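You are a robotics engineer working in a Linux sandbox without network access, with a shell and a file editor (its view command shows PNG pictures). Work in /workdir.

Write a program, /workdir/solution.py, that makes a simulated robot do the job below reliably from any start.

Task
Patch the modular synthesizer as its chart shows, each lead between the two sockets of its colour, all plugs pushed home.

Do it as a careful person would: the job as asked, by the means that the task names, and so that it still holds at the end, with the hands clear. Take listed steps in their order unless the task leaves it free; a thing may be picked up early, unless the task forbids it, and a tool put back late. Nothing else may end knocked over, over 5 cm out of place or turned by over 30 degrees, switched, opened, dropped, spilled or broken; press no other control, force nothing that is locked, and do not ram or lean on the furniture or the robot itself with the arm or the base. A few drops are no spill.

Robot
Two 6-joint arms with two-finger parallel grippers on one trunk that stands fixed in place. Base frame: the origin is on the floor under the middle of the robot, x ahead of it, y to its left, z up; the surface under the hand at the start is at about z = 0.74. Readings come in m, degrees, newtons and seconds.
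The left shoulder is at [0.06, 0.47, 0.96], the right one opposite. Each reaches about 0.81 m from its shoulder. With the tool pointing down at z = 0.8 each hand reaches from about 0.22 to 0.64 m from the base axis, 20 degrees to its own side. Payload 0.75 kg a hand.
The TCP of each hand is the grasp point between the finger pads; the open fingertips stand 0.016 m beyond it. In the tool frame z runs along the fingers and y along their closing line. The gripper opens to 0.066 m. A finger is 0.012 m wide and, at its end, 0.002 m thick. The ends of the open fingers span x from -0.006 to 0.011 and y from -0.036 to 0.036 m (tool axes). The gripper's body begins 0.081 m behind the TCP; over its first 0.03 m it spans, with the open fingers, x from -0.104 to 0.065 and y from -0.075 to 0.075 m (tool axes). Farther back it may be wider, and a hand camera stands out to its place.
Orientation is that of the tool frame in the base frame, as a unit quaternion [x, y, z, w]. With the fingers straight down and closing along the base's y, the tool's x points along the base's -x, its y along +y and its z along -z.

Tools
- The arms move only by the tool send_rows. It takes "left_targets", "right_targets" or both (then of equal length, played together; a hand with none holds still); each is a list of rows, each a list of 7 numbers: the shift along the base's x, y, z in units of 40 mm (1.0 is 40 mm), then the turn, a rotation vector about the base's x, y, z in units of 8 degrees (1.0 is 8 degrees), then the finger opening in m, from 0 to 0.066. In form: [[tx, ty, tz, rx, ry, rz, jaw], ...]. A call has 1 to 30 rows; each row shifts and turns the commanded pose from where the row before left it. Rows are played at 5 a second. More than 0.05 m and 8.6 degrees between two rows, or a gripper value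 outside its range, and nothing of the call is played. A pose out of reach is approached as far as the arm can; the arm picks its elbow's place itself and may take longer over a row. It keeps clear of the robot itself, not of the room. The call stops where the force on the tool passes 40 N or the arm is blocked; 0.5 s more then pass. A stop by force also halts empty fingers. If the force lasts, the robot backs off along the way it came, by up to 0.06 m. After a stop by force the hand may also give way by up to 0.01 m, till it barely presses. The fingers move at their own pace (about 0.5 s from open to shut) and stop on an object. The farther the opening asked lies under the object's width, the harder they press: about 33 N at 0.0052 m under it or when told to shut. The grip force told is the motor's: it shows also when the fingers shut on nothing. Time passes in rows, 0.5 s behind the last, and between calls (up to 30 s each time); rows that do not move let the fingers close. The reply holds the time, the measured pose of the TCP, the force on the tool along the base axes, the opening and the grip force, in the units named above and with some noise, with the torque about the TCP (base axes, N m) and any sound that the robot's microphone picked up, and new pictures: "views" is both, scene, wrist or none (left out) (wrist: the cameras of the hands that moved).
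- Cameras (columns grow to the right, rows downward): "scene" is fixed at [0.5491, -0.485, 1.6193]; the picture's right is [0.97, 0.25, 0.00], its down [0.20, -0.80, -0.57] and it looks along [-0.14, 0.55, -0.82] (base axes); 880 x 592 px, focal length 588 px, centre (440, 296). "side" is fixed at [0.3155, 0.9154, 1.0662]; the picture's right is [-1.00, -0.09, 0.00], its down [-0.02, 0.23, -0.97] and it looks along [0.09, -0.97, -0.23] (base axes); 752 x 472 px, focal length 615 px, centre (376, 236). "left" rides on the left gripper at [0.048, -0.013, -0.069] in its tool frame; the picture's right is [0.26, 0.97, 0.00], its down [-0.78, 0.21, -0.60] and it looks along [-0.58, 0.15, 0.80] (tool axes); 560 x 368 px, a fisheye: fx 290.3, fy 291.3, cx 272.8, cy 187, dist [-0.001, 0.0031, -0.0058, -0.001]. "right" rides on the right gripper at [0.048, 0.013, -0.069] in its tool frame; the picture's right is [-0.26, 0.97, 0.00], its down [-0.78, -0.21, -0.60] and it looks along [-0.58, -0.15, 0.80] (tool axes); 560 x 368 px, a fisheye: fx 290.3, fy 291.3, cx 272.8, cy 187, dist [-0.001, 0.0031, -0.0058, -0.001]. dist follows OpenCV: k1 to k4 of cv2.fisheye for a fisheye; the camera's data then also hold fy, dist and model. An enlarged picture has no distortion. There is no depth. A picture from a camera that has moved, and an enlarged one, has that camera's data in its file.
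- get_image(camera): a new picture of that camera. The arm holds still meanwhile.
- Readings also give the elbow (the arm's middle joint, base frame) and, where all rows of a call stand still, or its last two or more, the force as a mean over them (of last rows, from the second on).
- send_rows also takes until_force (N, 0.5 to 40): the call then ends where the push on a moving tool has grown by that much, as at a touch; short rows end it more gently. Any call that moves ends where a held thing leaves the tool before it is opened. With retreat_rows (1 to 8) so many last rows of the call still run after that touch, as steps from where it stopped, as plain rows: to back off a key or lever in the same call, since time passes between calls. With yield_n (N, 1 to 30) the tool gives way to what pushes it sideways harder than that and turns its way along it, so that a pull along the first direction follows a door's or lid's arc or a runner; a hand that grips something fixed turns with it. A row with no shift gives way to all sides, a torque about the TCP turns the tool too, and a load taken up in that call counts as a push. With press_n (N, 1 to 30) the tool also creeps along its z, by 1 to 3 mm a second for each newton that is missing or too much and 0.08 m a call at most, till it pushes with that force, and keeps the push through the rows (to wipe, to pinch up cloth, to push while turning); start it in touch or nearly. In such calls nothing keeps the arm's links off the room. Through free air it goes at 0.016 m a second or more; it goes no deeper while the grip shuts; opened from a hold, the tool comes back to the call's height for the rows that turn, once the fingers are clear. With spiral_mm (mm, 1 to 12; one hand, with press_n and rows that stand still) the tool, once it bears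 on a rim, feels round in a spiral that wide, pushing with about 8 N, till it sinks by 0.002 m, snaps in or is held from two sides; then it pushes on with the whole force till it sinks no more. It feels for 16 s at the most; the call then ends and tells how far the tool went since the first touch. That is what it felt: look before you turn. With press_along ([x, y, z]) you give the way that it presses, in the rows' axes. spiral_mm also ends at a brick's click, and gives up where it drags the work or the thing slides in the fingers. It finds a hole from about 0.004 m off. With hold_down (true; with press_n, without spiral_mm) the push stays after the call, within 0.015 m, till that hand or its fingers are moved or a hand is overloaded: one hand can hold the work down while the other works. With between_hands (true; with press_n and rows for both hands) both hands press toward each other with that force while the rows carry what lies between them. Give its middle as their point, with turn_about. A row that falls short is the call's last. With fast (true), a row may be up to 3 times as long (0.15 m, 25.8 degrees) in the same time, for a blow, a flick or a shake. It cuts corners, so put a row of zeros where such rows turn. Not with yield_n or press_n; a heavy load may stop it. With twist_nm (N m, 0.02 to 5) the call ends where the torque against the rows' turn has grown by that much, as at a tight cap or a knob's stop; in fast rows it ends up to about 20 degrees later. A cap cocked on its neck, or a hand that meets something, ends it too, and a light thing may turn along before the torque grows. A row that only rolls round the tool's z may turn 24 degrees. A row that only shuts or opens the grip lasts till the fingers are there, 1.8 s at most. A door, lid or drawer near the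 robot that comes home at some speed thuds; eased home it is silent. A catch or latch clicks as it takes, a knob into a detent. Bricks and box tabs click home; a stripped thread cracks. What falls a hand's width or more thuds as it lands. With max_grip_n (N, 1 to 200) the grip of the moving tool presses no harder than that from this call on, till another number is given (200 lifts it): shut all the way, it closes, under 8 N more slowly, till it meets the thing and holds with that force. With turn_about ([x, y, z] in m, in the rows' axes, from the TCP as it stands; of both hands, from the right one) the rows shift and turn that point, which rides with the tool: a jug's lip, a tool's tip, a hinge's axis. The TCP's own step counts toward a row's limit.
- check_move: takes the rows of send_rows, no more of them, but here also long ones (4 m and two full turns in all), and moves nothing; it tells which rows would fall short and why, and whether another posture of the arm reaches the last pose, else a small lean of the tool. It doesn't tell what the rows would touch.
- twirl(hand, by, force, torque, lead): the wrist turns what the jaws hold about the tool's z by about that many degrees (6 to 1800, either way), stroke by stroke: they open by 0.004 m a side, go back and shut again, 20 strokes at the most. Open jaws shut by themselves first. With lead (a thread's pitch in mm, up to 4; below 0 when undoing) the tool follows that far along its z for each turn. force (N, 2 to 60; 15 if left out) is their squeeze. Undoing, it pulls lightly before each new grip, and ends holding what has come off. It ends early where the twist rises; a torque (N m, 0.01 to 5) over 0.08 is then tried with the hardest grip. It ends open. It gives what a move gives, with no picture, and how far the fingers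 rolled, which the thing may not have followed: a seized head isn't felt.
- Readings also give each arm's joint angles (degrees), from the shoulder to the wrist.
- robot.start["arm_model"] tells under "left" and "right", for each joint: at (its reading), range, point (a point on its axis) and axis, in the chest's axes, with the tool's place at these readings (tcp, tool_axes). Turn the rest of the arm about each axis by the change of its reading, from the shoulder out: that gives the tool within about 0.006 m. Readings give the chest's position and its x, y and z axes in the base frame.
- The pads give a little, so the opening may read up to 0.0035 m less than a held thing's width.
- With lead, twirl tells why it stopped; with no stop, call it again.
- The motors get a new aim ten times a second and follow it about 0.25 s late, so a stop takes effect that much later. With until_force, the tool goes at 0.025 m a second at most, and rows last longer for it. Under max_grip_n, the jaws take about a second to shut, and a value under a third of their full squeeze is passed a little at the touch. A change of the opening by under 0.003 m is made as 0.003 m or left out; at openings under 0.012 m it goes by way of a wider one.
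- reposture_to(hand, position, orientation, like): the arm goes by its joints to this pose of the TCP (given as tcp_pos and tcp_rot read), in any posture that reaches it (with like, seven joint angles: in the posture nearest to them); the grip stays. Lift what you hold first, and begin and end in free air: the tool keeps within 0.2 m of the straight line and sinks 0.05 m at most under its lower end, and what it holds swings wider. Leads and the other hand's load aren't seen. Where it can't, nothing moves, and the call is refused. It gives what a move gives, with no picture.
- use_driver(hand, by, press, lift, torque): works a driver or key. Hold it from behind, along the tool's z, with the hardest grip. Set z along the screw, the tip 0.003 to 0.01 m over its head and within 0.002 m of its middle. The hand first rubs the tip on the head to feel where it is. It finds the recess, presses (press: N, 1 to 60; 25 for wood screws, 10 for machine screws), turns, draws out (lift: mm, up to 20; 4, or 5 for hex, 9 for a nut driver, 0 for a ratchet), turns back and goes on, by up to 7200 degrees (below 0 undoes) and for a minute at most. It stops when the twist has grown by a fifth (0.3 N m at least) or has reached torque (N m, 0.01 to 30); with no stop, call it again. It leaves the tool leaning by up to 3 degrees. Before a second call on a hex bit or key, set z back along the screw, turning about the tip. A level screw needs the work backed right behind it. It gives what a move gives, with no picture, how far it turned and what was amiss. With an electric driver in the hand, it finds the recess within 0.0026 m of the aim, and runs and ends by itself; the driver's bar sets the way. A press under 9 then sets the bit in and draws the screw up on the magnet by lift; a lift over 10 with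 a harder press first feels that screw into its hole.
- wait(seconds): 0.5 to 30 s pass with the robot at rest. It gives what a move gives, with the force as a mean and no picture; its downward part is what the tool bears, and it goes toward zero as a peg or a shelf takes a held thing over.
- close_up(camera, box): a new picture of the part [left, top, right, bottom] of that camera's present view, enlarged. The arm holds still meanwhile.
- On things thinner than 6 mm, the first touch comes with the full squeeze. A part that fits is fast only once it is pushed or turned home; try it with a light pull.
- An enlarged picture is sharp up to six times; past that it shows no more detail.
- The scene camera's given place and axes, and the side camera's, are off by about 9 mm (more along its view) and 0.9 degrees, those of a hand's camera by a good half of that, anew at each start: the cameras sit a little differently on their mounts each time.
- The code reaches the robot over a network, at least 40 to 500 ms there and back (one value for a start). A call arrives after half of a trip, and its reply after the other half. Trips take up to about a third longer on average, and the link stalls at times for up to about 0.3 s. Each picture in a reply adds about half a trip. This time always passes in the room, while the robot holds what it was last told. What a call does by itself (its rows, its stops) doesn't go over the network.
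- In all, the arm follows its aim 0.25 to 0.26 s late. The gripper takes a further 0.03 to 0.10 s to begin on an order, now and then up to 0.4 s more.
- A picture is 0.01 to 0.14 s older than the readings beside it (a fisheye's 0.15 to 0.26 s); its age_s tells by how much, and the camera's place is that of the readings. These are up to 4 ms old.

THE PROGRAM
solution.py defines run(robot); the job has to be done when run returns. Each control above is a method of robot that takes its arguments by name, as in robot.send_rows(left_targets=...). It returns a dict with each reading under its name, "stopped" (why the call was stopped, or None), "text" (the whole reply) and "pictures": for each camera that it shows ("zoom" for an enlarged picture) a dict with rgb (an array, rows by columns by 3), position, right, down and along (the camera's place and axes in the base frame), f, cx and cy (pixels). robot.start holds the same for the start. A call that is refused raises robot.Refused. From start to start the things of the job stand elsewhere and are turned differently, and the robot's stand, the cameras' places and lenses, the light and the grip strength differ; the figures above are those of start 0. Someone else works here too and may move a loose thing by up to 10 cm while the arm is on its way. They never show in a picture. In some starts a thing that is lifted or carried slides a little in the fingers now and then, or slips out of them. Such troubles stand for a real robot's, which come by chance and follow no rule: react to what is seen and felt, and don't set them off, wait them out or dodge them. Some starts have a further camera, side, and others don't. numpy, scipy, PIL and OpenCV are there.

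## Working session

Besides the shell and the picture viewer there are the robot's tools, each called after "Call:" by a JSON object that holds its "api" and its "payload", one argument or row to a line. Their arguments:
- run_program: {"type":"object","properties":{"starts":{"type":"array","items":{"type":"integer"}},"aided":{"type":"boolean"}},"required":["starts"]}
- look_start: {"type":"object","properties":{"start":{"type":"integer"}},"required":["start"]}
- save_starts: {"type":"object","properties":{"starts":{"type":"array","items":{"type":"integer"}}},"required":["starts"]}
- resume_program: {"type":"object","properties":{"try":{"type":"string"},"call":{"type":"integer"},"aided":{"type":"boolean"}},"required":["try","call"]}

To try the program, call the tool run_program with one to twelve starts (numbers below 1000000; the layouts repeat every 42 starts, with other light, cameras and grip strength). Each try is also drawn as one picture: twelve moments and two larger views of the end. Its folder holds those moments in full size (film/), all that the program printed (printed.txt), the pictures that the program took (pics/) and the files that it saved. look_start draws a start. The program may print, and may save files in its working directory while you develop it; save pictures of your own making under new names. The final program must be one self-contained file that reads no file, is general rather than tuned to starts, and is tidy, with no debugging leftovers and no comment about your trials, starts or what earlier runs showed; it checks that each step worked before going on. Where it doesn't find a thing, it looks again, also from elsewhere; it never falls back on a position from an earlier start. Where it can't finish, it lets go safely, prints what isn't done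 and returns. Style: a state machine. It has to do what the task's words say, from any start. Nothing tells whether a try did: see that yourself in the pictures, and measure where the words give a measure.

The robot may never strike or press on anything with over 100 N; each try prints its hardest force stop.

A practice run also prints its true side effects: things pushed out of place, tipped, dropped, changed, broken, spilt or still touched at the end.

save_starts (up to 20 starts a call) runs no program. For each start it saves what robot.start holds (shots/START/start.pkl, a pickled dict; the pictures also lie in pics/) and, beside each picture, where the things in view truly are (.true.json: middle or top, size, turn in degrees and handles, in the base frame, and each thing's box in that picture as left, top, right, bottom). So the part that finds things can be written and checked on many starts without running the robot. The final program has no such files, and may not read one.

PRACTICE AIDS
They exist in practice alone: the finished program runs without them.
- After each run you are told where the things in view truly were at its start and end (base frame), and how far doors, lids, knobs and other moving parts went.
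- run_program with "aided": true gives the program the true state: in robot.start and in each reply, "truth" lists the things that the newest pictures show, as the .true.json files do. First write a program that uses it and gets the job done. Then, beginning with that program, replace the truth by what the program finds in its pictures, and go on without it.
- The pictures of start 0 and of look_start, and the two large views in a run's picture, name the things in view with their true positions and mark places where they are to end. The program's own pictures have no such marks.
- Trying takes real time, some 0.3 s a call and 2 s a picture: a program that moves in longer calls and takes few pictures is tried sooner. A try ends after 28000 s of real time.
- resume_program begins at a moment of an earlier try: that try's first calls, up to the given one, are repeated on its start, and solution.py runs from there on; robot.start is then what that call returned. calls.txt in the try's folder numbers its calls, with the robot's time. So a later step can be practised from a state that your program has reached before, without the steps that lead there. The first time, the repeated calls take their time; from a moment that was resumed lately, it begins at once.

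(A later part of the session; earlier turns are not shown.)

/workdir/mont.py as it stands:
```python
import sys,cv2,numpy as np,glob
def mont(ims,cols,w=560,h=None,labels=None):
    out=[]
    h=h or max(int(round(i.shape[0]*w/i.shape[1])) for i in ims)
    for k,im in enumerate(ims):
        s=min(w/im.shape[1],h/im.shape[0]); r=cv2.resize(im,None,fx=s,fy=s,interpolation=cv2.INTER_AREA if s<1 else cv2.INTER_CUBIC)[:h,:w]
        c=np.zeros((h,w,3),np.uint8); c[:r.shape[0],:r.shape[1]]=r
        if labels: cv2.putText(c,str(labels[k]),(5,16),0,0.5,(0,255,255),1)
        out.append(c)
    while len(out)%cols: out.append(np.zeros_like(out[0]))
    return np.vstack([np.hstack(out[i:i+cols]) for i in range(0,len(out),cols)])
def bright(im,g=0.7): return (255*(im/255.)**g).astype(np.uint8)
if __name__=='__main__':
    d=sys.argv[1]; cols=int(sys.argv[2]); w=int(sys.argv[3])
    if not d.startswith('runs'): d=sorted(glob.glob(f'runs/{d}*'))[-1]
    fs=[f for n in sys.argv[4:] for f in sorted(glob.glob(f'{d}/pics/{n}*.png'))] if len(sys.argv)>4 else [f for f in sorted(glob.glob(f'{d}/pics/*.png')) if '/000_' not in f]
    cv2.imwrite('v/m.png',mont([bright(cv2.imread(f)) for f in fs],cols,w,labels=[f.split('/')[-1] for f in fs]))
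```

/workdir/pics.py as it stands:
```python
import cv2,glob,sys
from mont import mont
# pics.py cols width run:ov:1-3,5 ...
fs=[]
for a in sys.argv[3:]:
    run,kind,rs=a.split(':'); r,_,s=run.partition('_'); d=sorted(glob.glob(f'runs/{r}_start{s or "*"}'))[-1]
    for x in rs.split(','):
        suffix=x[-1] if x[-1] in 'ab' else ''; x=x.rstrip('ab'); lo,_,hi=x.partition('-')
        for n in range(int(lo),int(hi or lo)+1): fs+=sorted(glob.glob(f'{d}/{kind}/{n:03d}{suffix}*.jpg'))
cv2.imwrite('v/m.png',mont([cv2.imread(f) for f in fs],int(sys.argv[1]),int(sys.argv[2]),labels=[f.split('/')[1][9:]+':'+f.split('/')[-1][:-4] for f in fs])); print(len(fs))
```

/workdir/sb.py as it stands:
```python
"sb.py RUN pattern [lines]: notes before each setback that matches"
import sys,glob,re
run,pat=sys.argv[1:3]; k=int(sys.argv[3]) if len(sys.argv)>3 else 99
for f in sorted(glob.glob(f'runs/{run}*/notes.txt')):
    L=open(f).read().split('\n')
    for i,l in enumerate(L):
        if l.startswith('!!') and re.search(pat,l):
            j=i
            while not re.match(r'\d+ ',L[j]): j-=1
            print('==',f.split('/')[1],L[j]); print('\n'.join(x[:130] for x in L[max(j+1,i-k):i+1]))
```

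View /workdir/v/m.png

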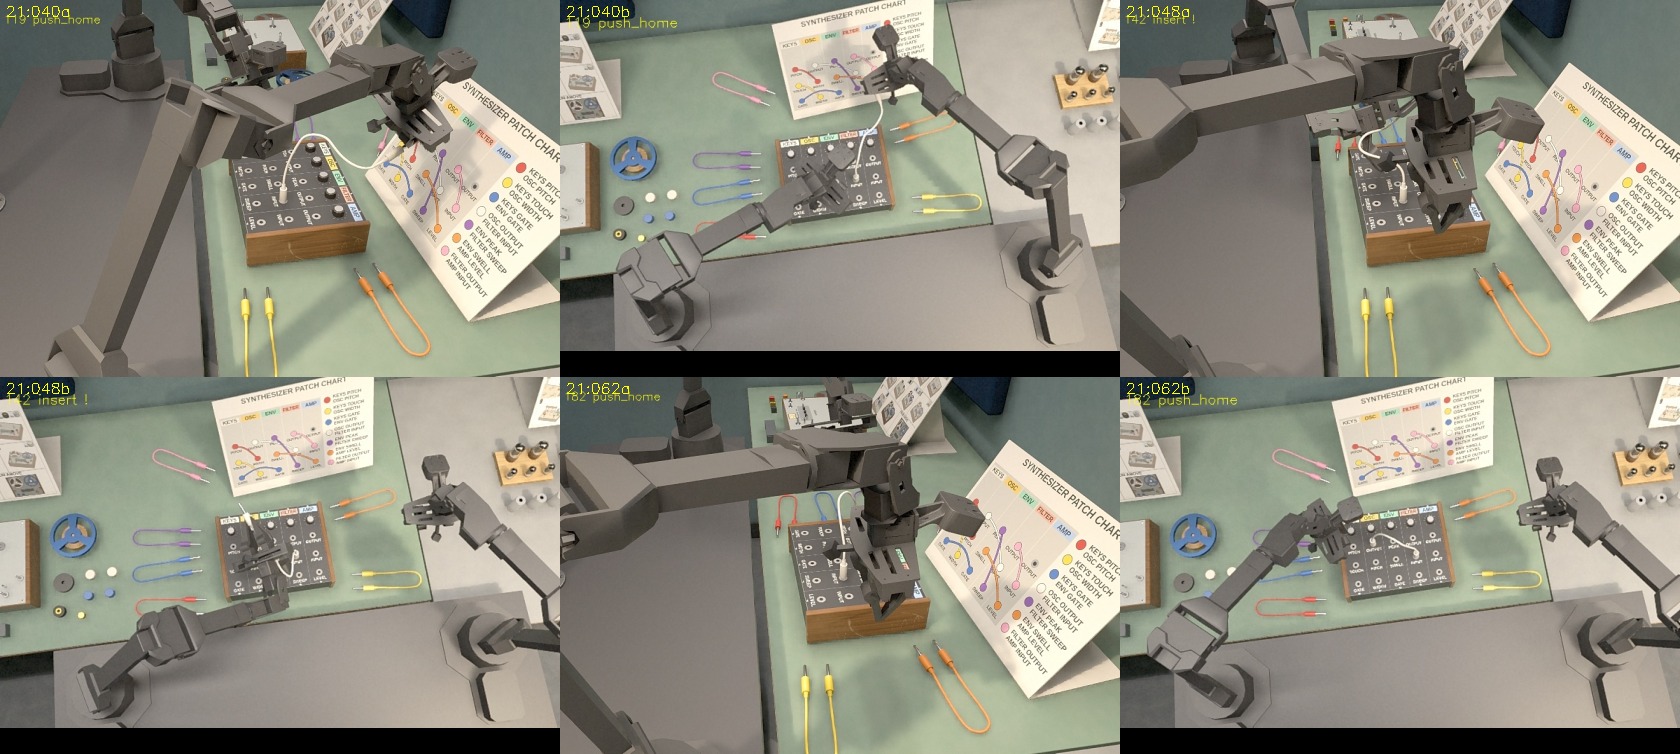

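```bash
cd /workdir && sed -n '/^6[3-9][0-9] insert red/,/^7[3-9][0-9] \(hand_over\|insert\)/p' runs/033_start29/notes.txt | cut -c1-120 | grep -v 'held\|watch\|take\|recover' | head -70; python3 sb.py 033_start49 'not snapped' 7 | cut -c1-100;  python3 sb.py 033_start2[24] 'not snapped' 7 | cut -c1-100
```

```text
635 insert red t=1068 real=1773
   239 insert (1, 1) 0.0 heading -60.2 [-170 -169 176] aside [-11.6 -3.1 0.0]
638 find_hole red t=1079 real=1792
   241 tip [-0.7 -1.7 16.0] rings 1.5 panel [-0.4 -1.1 1.6]
   242 tip [1.0 -0.6 11.7] rings 1.7 panel [-0.5 -1.1 1.3]
   243 tip [-0.2 0.2 -4.4] rings 1.8 panel [-0.6 -1.2 1.8]
   244 tip [-0.2 -0.2 -11.6] rings 1.9 panel [-0.4 -1.0 1.9]
   245 cord at pin 0.05
647 push_home red t=1084 real=1809
   245 push 17 [-0.8 0.0 11.0] 0
   245 push 21 [-0.6 -0.1 2.3] 0
   245 push 24 [-0.7 0.1 -2.2] 0
   245 push 27 [-1.0 0.9 -7.9] 0
!! 654 push_home: the plug has not snapped home
658 regrip red t=1107 real=1851
   247 standing [-0.0 0.5 3.3] 0.63
   248 width 12.6
662 push_home red t=1110 real=1859
   248 push 17 [-0.9 0.5 2.7] 0
   248 push 21 [-1.7 1.4 -4.7] 0
!! 667 push_home: the plug has not snapped home
671 regrip red t=1125 real=1884
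   250 standing [-0.1 0.6 3.6] 0.72
   253 width 12.6
680 push_home red t=1132 real=1905
   253 push 17 [-1.5 0.3 1.6] 0
   253 push 21 [-0.90 0.50 -0.97] 0
   253 push 24 [-1.0 0.5 -1.5] 0
   253 push 27 [-0.4 0.5 -2.0] 0
   253 push 30 [-0.5 0.5 -2.1] 0
!! 688 push_home: the plug has not snapped home
692 regrip red t=1158 real=1958
   255 standing [-0.0 0.1 3.4] 0.71
   256 width 12.6
696 push_home red t=1161 real=1965
   256 push 17 [-1.2 0.2 2.3] 0
   256 push 21 [-1.0 0.3 -3.2] 0
   256 push 24 [-0.9 0.6 -5.2] 0
!! 702 push_home: the plug has not snapped home
706 regrip red t=1180 real=2000
   258 standing [-0.2 0.2 3.6] 0.70
   259 width 12.6
710 push_home red t=1183 real=2010
   259 push 17 [-1.2 0.0 2.0] 0
   259 push 21 [-1.8 1.2 -3.7] 0
   259 push 24 [-1.3 1.6 -6.3] 0
!! 716 push_home: the plug has not snapped home
720 regrip red t=1201 real=2042
   261 standing [-1.2 0.6 3.0] 0.65
   262 width 12.6
724 push_home red t=1205 real=2049
   262 push 17 [-1.3 0.4 2.5] 0
   262 push 21 [-1.7 0.8 -0.6] 0
   262 push 24 [-1.9 1.4 -4.7] 0
736 hand_over red t=1225 real=2086
== 033_start49 683 push_home red t=1140 real=1927
   259 push 17 [-1.7 0.8 6.0] 0
   259 push 21 [-1.7 0.5 0.8] 0
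   259 push 24 [-2.1 0.9 -6.8] 0
!! 689 push_home: the plug has not snapped home
== 033_start49 699 push_home red t=1164 real=1965
   262 push 17 [-1.1 0.2 3.0] 0
   262 push 21 [-1.8 0.7 0.5] 0
   262 push 24 [-2.4 1.0 -4.4] 0
!! 705 push_home: the plug has not snapped home
== 033_start49 715 push_home red t=1188 real=2000
   265 push 17 [-0.5 -0.4 2.7] 0
   265 push 21 [-1.0 0.0 -2.1] 0
   265 push 24 [-1.2 0.4 -7.8] 0
!! 721 push_home: the plug has not snapped home
== 033_start49 838 push_home yellow t=1382 real=2323
   308 push 17 [-1.3 1.2 4.3] 0
   308 push 21 [-0.87 1.03 -1.13] 0
   308 push 24 [-1.0 1.5 -4.3] 0
!! 844 push_home: the plug has not snapped home
== 033_start49 854 push_home yellow t=1406 real=2374
   311 push 17 [-0.6 0.2 2.2] 0
   311 push 21 [-0.8 0.3 -2.0] 0
   311 push 24 [-0.7 1.0 -4.5] 0
!! 860 push_home: the plug has not snapped home
== 033_start22 241 push_home white t=459 real=703
    84 push 17 [-0.9 -1.7 4.5] 0
    84 push 21 [-0.5 -1.1 1.4] 0
    84 push 24 [-0.9 -1.5 -4.0] 0
    84 push 27 [-0.8 -1.3 -7.0] 0
!! 248 push_home: the plug has not snapped home
== 033_start24 268 push_home white t=458 real=782
    94 push 17 [1.2 -2.1 4.4] 0
    94 push 21 [-0.3 0.3 -3.1] 0
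    94 push 24 [-0.1 1.0 -4.0] 0
!! 274 push_home: the plug has not snapped home
== 033_start24 284 push_home white t=482 real=836
    97 push 17 [0.9 -1.9 4.2] 0
    97 push 21 [1.0 -1.6 3.3] 0
    97 push 24 [1.0 -1.7 0.8] 0
    97 push 27 [0.8 -1.8 -4.6] 0
!! 291 push_home: the plug has not snapped home
```

```bash
cd /workdir && python3 pics.py 4 400 033_29:ov:241,245,247,261 033_49:ov:259,261,308,310 033_22:ov:84,86 033_24:ov:94,96
```

```text
12
```

View /workdir/v/m.png

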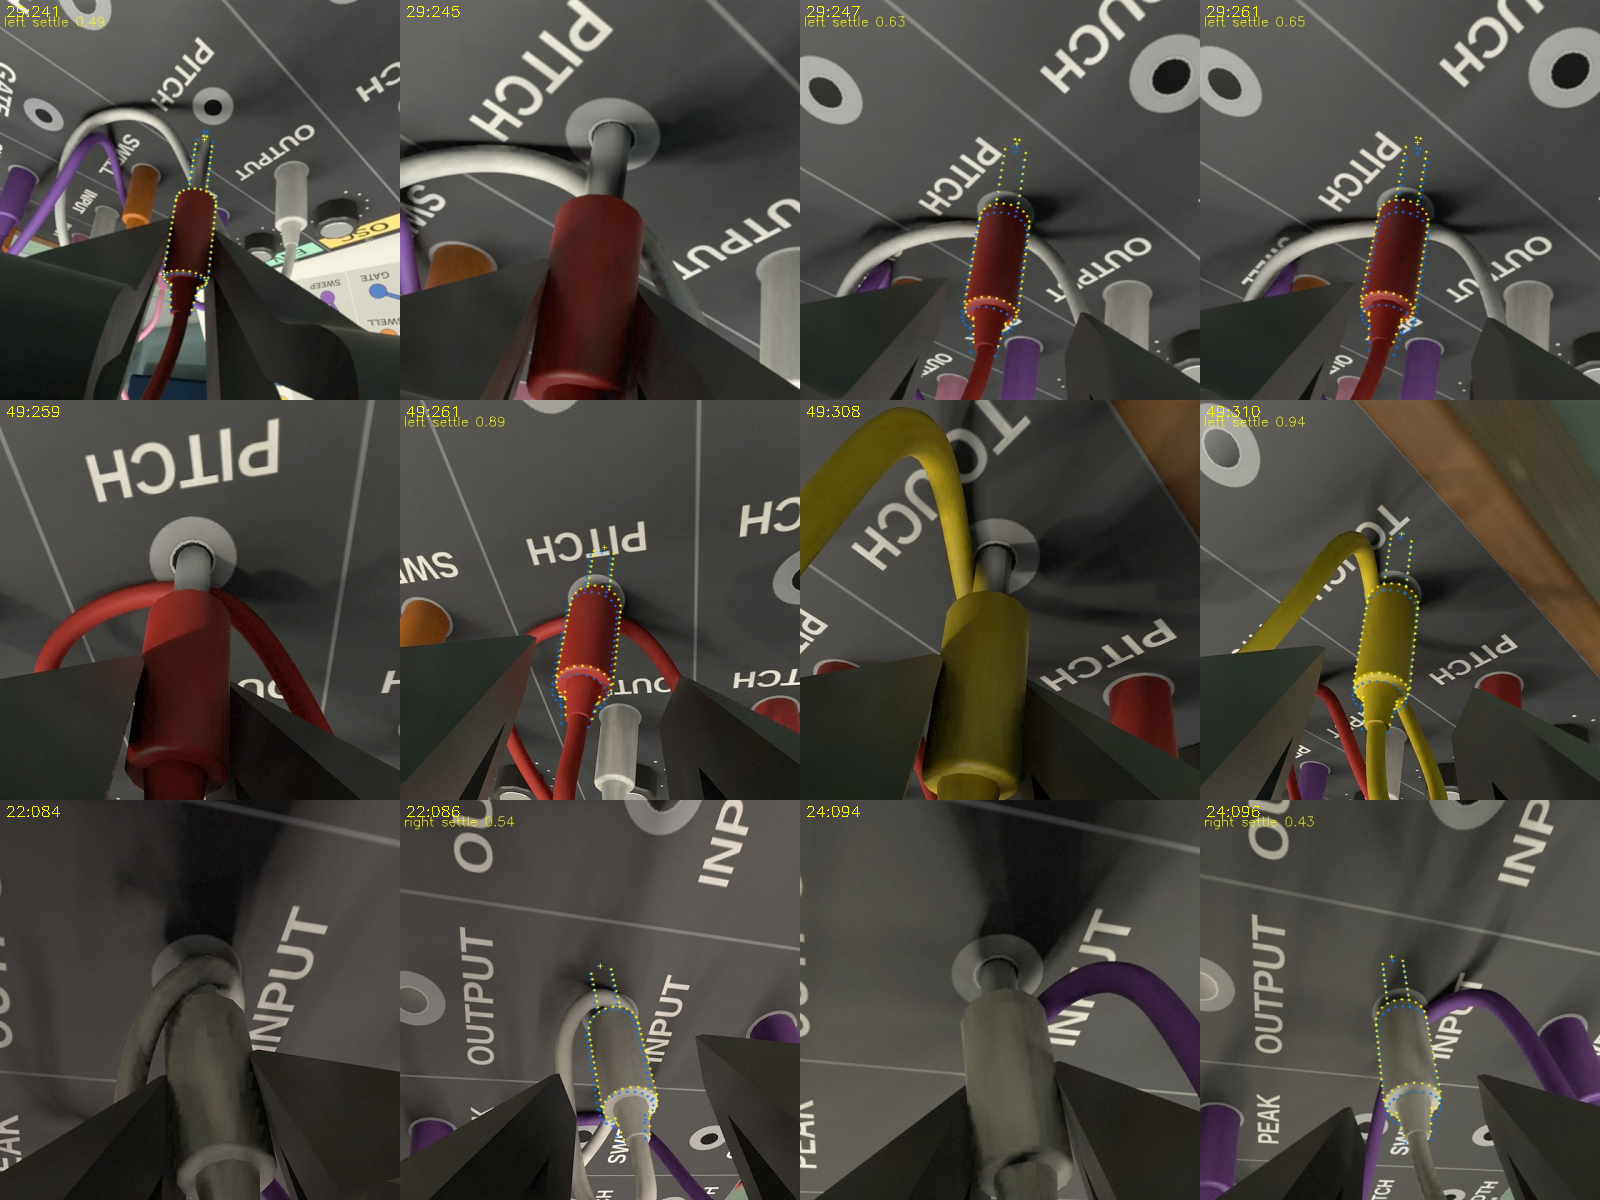

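```bash
cd /workdir && sed -n '/^[0-9]* insert purple/,$p' runs/033_start16/notes.txt | grep -v 'recover' | awk '/ (insert|pick|hand_back|hand_over|catch|lay_down|push_home) [a-z]+ t=/ || /!!/ || /lying/ || /pick (left|right)/ || /insert \(/ || /travel/ || /take 55/' | cut -c1-150 | head -70; ls runs/033_start16/pk | tr '\n' ' '
```

```text
034a.jpg 034b.jpg 048a.jpg 048b.jpg 071a.jpg 071b.jpg 079a.jpg 079b.jpg 088a.jpg 088b.jpg 097a.jpg 097b.jpg 117a.jpg 117b.jpg 126a.jpg 126b.jpg 142a.jpg 142b.jpg 166a.jpg 166b.jpg 181a.jpg 181b.jpg 185a.jpg 185b.jpg 188a.jpg 188b.jpg 205a.jpg 205b.jpg 208a.jpg 208b.jpg 213a.jpg 213b.jpg 216a.jpg 216b.jpg 222a.jpg 222b.jpg 
```

```bash
cd /workdir && wc -l src/*.py && cat src/a_base.py src/b_arm.py src/c_motion.py
```

```text
   178 src/a_base.py
    48 src/b_arm.py
   205 src/c_motion.py
   101 src/e_sight.py
   220 src/f_plug.py
   129 src/g_panel.py
    46 src/g_sheet.py
   212 src/h_room.py
   286 src/i_plans.py
   194 src/j_work.py
   384 src/k_job.py
  2003 total
import contextlib
import functools
import itertools
import math

import cv2
import numpy as np
from scipy import ndimage
from scipy.optimize import least_squares
from scipy.spatial.transform import Rotation

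HANDS = ("left", "right")
SIDE = {"left": 1, "right": -1}
OTHER = {"left": "right", "right": "left"}
UP = np.array([0.0, 0.0, 1.0])
CHANCE = np.random.default_rng(1)


def vec(*values):
    return np.array(values, float)


def norm(v):
    return float(np.linalg.norm(v))


def length(v):
    return np.linalg.norm(v, axis=-1)


def over(x):
    return np.maximum(x, 0)


def ramp(x, low, high):
    return np.clip((x - low) / (high - low), 0, 1)


def unit(v):
    return v / np.maximum(np.linalg.norm(v, axis=-1, keepdims=True), 1e-12)


def turn(rotvec):
    return Rotation.from_rotvec(rotvec).as_matrix()


def rotvec_of(matrix):
    return Rotation.from_matrix(matrix).as_rotvec()


def rot_about(axis, angle):
    """Rotation matrices about one coordinate axis, for an angle or an array of angles."""
    i, j = (axis + 1) % 3, (axis + 2) % 3
    matrix = np.zeros(np.shape(angle) + (3, 3))
    matrix[..., axis, axis] = 1
    matrix[..., i, i] = matrix[..., j, j] = np.cos(angle)
    matrix[..., j, i] = np.sin(angle)
    matrix[..., i, j] = -matrix[..., j, i]
    return matrix


rot_x, rot_y, rot_z = (functools.partial(rot_about, axis) for axis in range(3))


def turn_onto(a, b):
    """The smallest rotation that takes direction a to direction b."""
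    axis = np.cross(a, b)
    return turn(unit(axis) * math.atan2(norm(axis), a @ b))


def degrees_between(a, b):
    return math.degrees(math.atan2(norm(np.cross(a, b)), a @ b))


def compass(heading):
    return vec(math.cos(math.radians(heading)), math.sin(math.radians(heading)), 0)


def heading_of(v):
    return math.degrees(math.atan2(v[1], v[0]))


def tool(heading, tilt=0.0):
    """Tool axes with the fingers tilted from straight down toward the heading, the camera behind."""
    return rot_z(np.radians(heading)) @ rot_y(math.pi - np.radians(tilt))


class Pose:
    """A rigid frame, or an array of them: origin p and axes R."""

    def __init__(self, p, R):
        self.p, self.R = np.array(p, float), np.array(R, float)

    def __matmul__(self, other):
        return Pose(self.p + (self.R @ other.p[..., None])[..., 0], self.R @ other.R)

    def __getitem__(self, index):
        return Pose(self.p[index], self.R[index])

    @property
    def z(self):
        return self.R[..., 2]

    def inverse(self):
        back = np.swapaxes(self.R, -1, -2)
        return Pose(-(back @ self.p[..., None])[..., 0], back)

    def ahead(self, distance):
        """The same frame moved along its own z."""
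        return Pose(self.p + np.asarray(distance)[..., None] * self.z, self.R)

    def world(self, points):
        return np.asarray(points) @ self.R.T + self.p

    def spread(self, points):
        """A list of points placed in each of an array of frames."""
        return points @ np.swapaxes(self.R, -1, -2) + self.p[..., None, :]

    def local(self, points):
        return (np.asarray(points) - self.p) @ self.R

    def shifted(self, by):
        return Pose(self.p + by, self.R)

    def toward(self, other, part):
        return Pose(self.p + part * (other.p - self.p), turn(part * rotvec_of(other.R @ self.R.T)) @ self.R)

    def gap(self, other):
        """Distance in m and angle in degrees to another pose."""
        return norm(other.p - self.p), math.degrees(norm(rotvec_of(other.R @ self.R.T)))


class Camera:
    """One picture with the geometry of the camera that took it."""

    def __init__(self, picture):
        u, _, vt = np.linalg.svd(np.array([picture["right"], picture["down"], picture["along"]], float).T)
        self.pose = Pose(picture["position"], u @ vt)
        self.focal = vec(picture["f"], picture.get("fy", picture["f"]))
        self.centre = vec(picture["cx"], picture["cy"])
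        self.dist = picture["dist"] if picture.get("model") == "fisheye" else None
        self.rgb = np.ascontiguousarray(picture["rgb"])

    def project(self, points):
        c = self.pose.local(points)
        if self.dist is None:
            scale = 1 / np.maximum(c[..., 2], 1e-4)
        else:
            radius = np.hypot(c[..., 0], c[..., 1]) + 1e-12
            angle = np.arctan2(radius, c[..., 2])
            scale = angle * np.polyval([*self.dist[::-1], 1], angle ** 2) / radius
        return c[..., :2] * scale[..., None] * self.focal + self.centre

    def rays(self, pixels):
        """View directions of the pixels of an undistorted picture."""
        xy = (np.asarray(pixels, float) - self.centre) / self.focal
        return unit(np.concatenate([xy, np.ones_like(xy[..., :1])], -1)) @ self.pose.R.T

    def sees(self, points, margin=2):
        uv = self.project(points)
        return np.all((uv > margin) & (uv < vec(*self.rgb.shape[1::-1]) - 1 - margin), -1)

    def sample(self, image, points):
        return pixels_at(image, self.project(points))


def pixels_at(image, uv):
    """Interpolated values of an image at any array of pixel positions, zero outside it."""
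    flat = np.clip(uv.reshape(-1, 2), -9, 9999).astype(np.float32)
    padded = np.pad(flat, ((0, -len(flat) % 1024), (0, 0))).reshape(-1, 1024, 2)
    values = cv2.remap(image, padded, None, cv2.INTER_LINEAR).reshape(-1, *image.shape[2:])
    return values[:len(flat)].reshape(*uv.shape[:-1], *image.shape[2:])


def plane_points(pose, half_x, half_y, step):
    xs = np.arange(-round(half_x / step), round(half_x / step) + 1) * step
    ys = np.arange(-round(half_y / step), round(half_y / step) + 1) * step
    return pose.p + xs[:, None, None] * pose.R[:, 0] + ys[None, :, None] * pose.R[:, 1]
class Arm:
    """Closed-form kinematics of one arm, for single postures or arrays of them."""

    UPPER, OFFSET, FORE, HAND = 0.3, 0.0595, 0.3, 0.2
    REAL_JOINTS = [0, 1, 3, 4, 5, 6]

    def __init__(self, start, name):
        model = start["arm_model"][name]
        self.shoulder = np.array(model["point"][1]) + start["chest position"]
        self.low, self.high = np.radians(model["range"])[self.REAL_JOINTS].T
        self.low[2], self.low[4] = math.radians(25), math.radians(8)  # elbow and wrist stay bent to one side
        self.sign = -SIDE[name]

    def links(self, q):
        """The elbow, the wrist and the tool's pose at these joint angles."""
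        q = np.moveaxis(q, -1, 0)
        upper = rot_z(self.sign * q[0]) @ rot_y(q[1])
        fore = upper @ rot_y(q[2])
        axes = fore @ rot_z(self.sign * q[3]) @ rot_y(q[4]) @ rot_z(self.sign * q[5])
        elbow = self.shoulder + upper @ vec(self.OFFSET, 0, self.UPPER)
        wrist = elbow + self.FORE * fore[..., 2]
        return elbow, wrist, Pose(wrist, axes).ahead(self.HAND)

    def forward(self, q):
        return self.links(q)[2]

    def posture(self, pose):
        """The joint angles for a pose. Out of reach, the elbow's angle goes on falling below its limit."""
        reach = pose.ahead(-self.HAND).p - self.shoulder
        upper, distance = math.hypot(self.UPPER, self.OFFSET), length(reach)
        swing = np.arctan2(reach[..., 1], reach[..., 0])
        crank = math.atan2(self.OFFSET, self.UPPER)
        bend = np.arccos(np.clip((distance ** 2 - upper ** 2 - self.FORE ** 2) / (2 * upper * self.FORE), -1, 1))
        lift = (np.arctan2(length(reach[..., :2]), reach[..., 2]) - crank
                - np.arctan2(self.FORE * np.sin(bend), upper + self.FORE * np.cos(bend)))
        W = np.swapaxes(rot_z(swing) @ rot_y(lift + bend + crank), -1, -2) @ pose.R
        return np.stack([self.sign * swing, lift, bend + crank - 10 * over(distance - upper - self.FORE),
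                         self.sign * np.arctan2(W[..., 1, 2], W[..., 0, 2]), np.arccos(np.clip(W[..., 2, 2], -1, 1)),
                         self.sign * np.arctan2(W[..., 2, 1], -W[..., 2, 0])], -1)

    def torques(self, q, point, force):
        """The joints' torques that put a force on a point that rides with the tool."""
        moved = self.forward(q + 1e-6 * np.eye(6)).spread(self.forward(q).local(point)[None])[:, 0]
        return (moved - point) @ force / 1e-6

    def strain(self, q, margin=14):
        """By how many degrees the joints come nearer to their limits than the margin."""
        return over(margin - np.degrees(np.minimum(q - self.low, self.high - q))).sum(-1)
OPEN = 0.066


class Setback(Exception):
    """A step did not work; the state machine looks again and recovers."""


class Blocked(Setback):
    """Something has held a moving hand back."""


class Hand:
    """One arm with its readings, the slack in its joints and the plug that it holds."""

    DEAD_BAND = np.radians([0.17, 0.76, 0.42, 0.18, 0.2, 0.2])
    BREAKAWAY = np.radians([0.09, 0.13, 0.14, 0.22, 0.25, 0.25])
    STIFFNESS = vec(65, 255, 385, 80, 130, 35)

    def __init__(self, start, name):
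        self.name, self.arm = name, Arm(start, name)
        self.offsets, self.slack, self.lens_shift = np.zeros(6), np.zeros(6), np.zeros(3)
        self.gains = np.ones(3, np.float32)
        self.jaw = OPEN
        self.hold, self.held = None, None
        self.read(start)
        self.fisheye = Camera(start["pictures"][name])
        self.mount = self.pose.inverse() @ self.fisheye.pose

    def read(self, reply):
        self.width = reply[self.name + "_width"]
        self.force = np.array(reply[self.name + "_contact_force"])
        self.locate(Pose(reply[self.name + "_tcp_pos"], Rotation.from_quat(reply[self.name + "_tcp_rot"]).as_matrix()))

    def locate(self, told):
        """Take the tool's pose as the motors tell it, and correct it by the joints' offsets."""
        self.q = self.arm.posture(told) + self.offsets
        self.pose = self.arm.forward(self.q)

    @property
    def eye(self):
        return self.pose @ self.mount.shifted(self.lens_shift)

    @property
    def plug(self):
        return self.pose @ self.held

    def rows(self, path):
        """Rows that lead along the joint path; they cross each joint's dead band where it reverses."""
        slacks, slack = [self.slack], np.zeros(6)
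        for change in np.diff([self.q, *path], axis=0):
            slack = np.clip(slack + change / self.BREAKAWAY, -1, 1)
            slacks.append(slack)
        return self.steps(np.array([self.q, *path]) + np.array(slacks) * self.DEAD_BAND), slack

    def steps(self, aims):
        """Rows that take the motors' aim from each of these postures to the next."""
        poses = self.arm.forward(aims - self.offsets)
        turns = rotvec_of(poses.R[1:] @ np.swapaxes(poses.R[:-1], 1, 2))
        return np.c_[np.diff(poses.p, axis=0) / 0.04, np.degrees(turns) / 8, np.full(len(turns), self.jaw)]

    def still(self, count):
        return [[0] * 6 + [self.jaw]] * count

    def note_slack(self, before, goal, slack):
        """Work out where in its dead band each joint has come to rest."""
        moved = self.q - before
        left_over = slack + (goal - self.q) / self.DEAD_BAND
        if np.abs(moved).max() > math.radians(8):
            self.slack = slack
        else:
            trust = np.where(np.abs(moved) > self.BREAKAWAY, 0.55, 0.2)
            self.slack = left_over + trust * (np.clip(moved / self.BREAKAWAY, -1, 1) - left_over)


def eased(count):
    """Parts of a way for so many rows, with a gentle start and end."""
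    t = np.arange(1, count + 1) / count
    return t if count < 4 else t - 0.8 * np.sin(math.tau * t) / math.tau


def straight(hand, goals):
    """The joint route on which the tool goes straight to each of the goals in turn."""
    poses = [hand.pose]
    for goal in goals:
        distance, angle = poses[-1].gap(goal)
        poses += [poses[-1].toward(goal, part) for part in np.linspace(0, 1, 2 + int(max(distance / 0.015, angle / 4)))[1:]]
    route = np.array([hand.arm.posture(pose) for pose in poses])
    strain = hand.arm.strain(route, margin=3)
    if strain.max() > strain[0] + 0.5 or np.abs(np.diff(route, axis=0)).max() > 0.8:
        raise Setback(f"the {hand.name} hand cannot reach its aim")
    return route


class Rig:
    """Both arms and their cameras."""

    def __init__(self, robot):
        self.robot = robot
        self.hands = [Hand(robot.start, name) for name in HANDS]
        self.scene = Camera(robot.start["pictures"]["scene"])
        self.snapped = False  # whether a plug was heard to snap home

    def listen(self, reply):
        self.snapped |= "snap" in str(reply.get("heard"))

    def take(self, reply):
        """Take in the readings of a reply."""
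        self.listen(reply)
        for hand in self.hands:
            hand.read(reply)
        for hand in self.hands:
            if hand.hold and hand.width < 0.0025:
                hand.hold = None
                raise Setback(f"the plug slipped out of the {hand.name} hand")

    def send(self, rows):
        """Play rows for one or both hands."""
        reply = self.robot.send_rows(**{hand.name + "_targets": targets for hand, targets in rows.items()})
        if reply["stopped"]:
            for hand in rows:
                hand.slack = np.zeros(6)
        self.take(reply)
        if reply["stopped"]:
            raise Blocked(reply["stopped"].split(" (the readings")[0])

    def wait(self, seconds):
        self.take(self.robot.wait(seconds=seconds))

    def play(self, paths):
        """Go along joint paths of equal length, and let the arms come to rest."""
        plans = {hand: (hand.q, *hand.rows(path)) for hand, path in paths.items()}
        longest = np.max([np.maximum(length(rows[:, :3]) / 1.24, length(rows[:, 3:6]) / 1.07)
                          for _, rows, _ in plans.values()], axis=0)
        pieces = np.ceil(longest + 1e-9).astype(int)
        targets = {}
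        for hand, (_, rows, _) in plans.items():
            rows[:, :6] /= pieces[:, None]
            targets[hand] = np.repeat(rows, pieces, axis=0).tolist() + hand.still(2)
        for first in range(0, pieces.sum() + 2, 30):
            self.send({hand: rows[first:first + 30] for hand, rows in targets.items()})
        for hand, (before, _, slack) in plans.items():
            hand.note_slack(before, paths[hand][-1], slack)

    def follow(self, routes, speed=1.0):
        """Go along joint routes together, at an eased pace."""
        marks = {}
        for hand, route in routes.items():
            poses = hand.arm.forward(route)
            gaps = np.array([poses[i].gap(poses[i + 1]) for i in range(len(route) - 1)]) / (0.024, 4.4)
            swings = np.degrees(np.abs(np.diff(route, axis=0)).max(1)) / 7
            marks[hand] = np.r_[0, np.cumsum(np.maximum(gaps.max(1), swings) + 1e-6)] / speed
        total = math.ceil(max(mark[-1] for mark in marks.values()))
        legs = math.ceil(total / 26)
        for leg in range(legs):
            parts = (leg + eased(math.ceil(total / legs))) / legs
            self.play({hand: np.array([np.interp(parts * marks[hand][-1], marks[hand], joint) for joint in route.T]).T
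                       for hand, route in routes.items()})

    def go(self, hand, *goals, speed=1.0):
        """Move one tool straight to each pose in turn."""
        self.follow({hand: straight(hand, goals)}, speed)

    def grip(self, hand, opening, rows=1):
        hand.jaw = opening
        self.send({hand: hand.still(rows)})

    def push_down(self, hand, pose, force):
        """Push the held plug down from a pose, with a sway so that it does not jam.

        Each joint aims beyond the pose by what the force bends it.
        """
        torques = hand.arm.torques(hand.q, hand.plug.p, -force * UP)
        outward = (pose.p - hand.arm.shoulder) * (1, 1, 0)
        reach = 0.005 - 0.002 * ramp(norm(outward), 0.57, 0.63)  # a stretched arm is stiffer
        sway = reach * np.sin(np.linspace(0, math.tau, 13))[:, None] * unit(outward)
        aims = hand.arm.posture(pose.shifted(sway)) + torques / hand.STIFFNESS + 0.8 * np.clip(2 * torques, -1, 1) * hand.DEAD_BAND
        onset = np.linspace(hand.q + hand.slack * hand.DEAD_BAND, aims[0], 3, endpoint=False)
        self.send({hand: hand.steps(np.vstack([onset, aims])).tolist() + hand.still(2)})
        hand.slack = (aims[-1] - hand.q) / hand.DEAD_BAND

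    def overview(self, point, radius):
        """An enlarged picture from the scene camera of what lies within a radius of a point."""
        size = vec(*self.scene.rgb.shape[1::-1])
        middle, half = np.clip(self.scene.project(point), 0, size), self.scene.focal[0] * radius / norm(point - self.scene.pose.p)
        return self.close_up("scene", [*np.maximum(middle - half, 0), *np.minimum(middle + half, size)])

    def close_up(self, camera, box):
        reply = self.robot.close_up(camera=camera, box=[int(edge) for edge in box])
        self.listen(reply)
        return Camera(reply["pictures"]["zoom"])

    def picture(self, hand, box):
        """An enlarged picture of a part of the hand's view, with the camera at its corrected place."""
        camera = self.close_up(hand.name, box)
        hand.locate(camera.pose @ hand.mount.inverse())
        camera.pose = hand.eye
        return camera

    def look(self, hand, point, radius):
        """An enlarged picture of what lies within a radius of a point."""
        hand.fisheye.pose = hand.eye
        height, width = hand.fisheye.rgb.shape[:2]
        half = np.clip(hand.fisheye.focal[0] * math.atan2(radius, norm(point - hand.eye.p)), 45, 200)
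        u, v = np.clip(hand.fisheye.project(point), 10, (width - 10, height - 10))
        return self.picture(hand, [max(u - half, 0), max(v - half, 0), min(u + half, width), min(v + half, height)])
```

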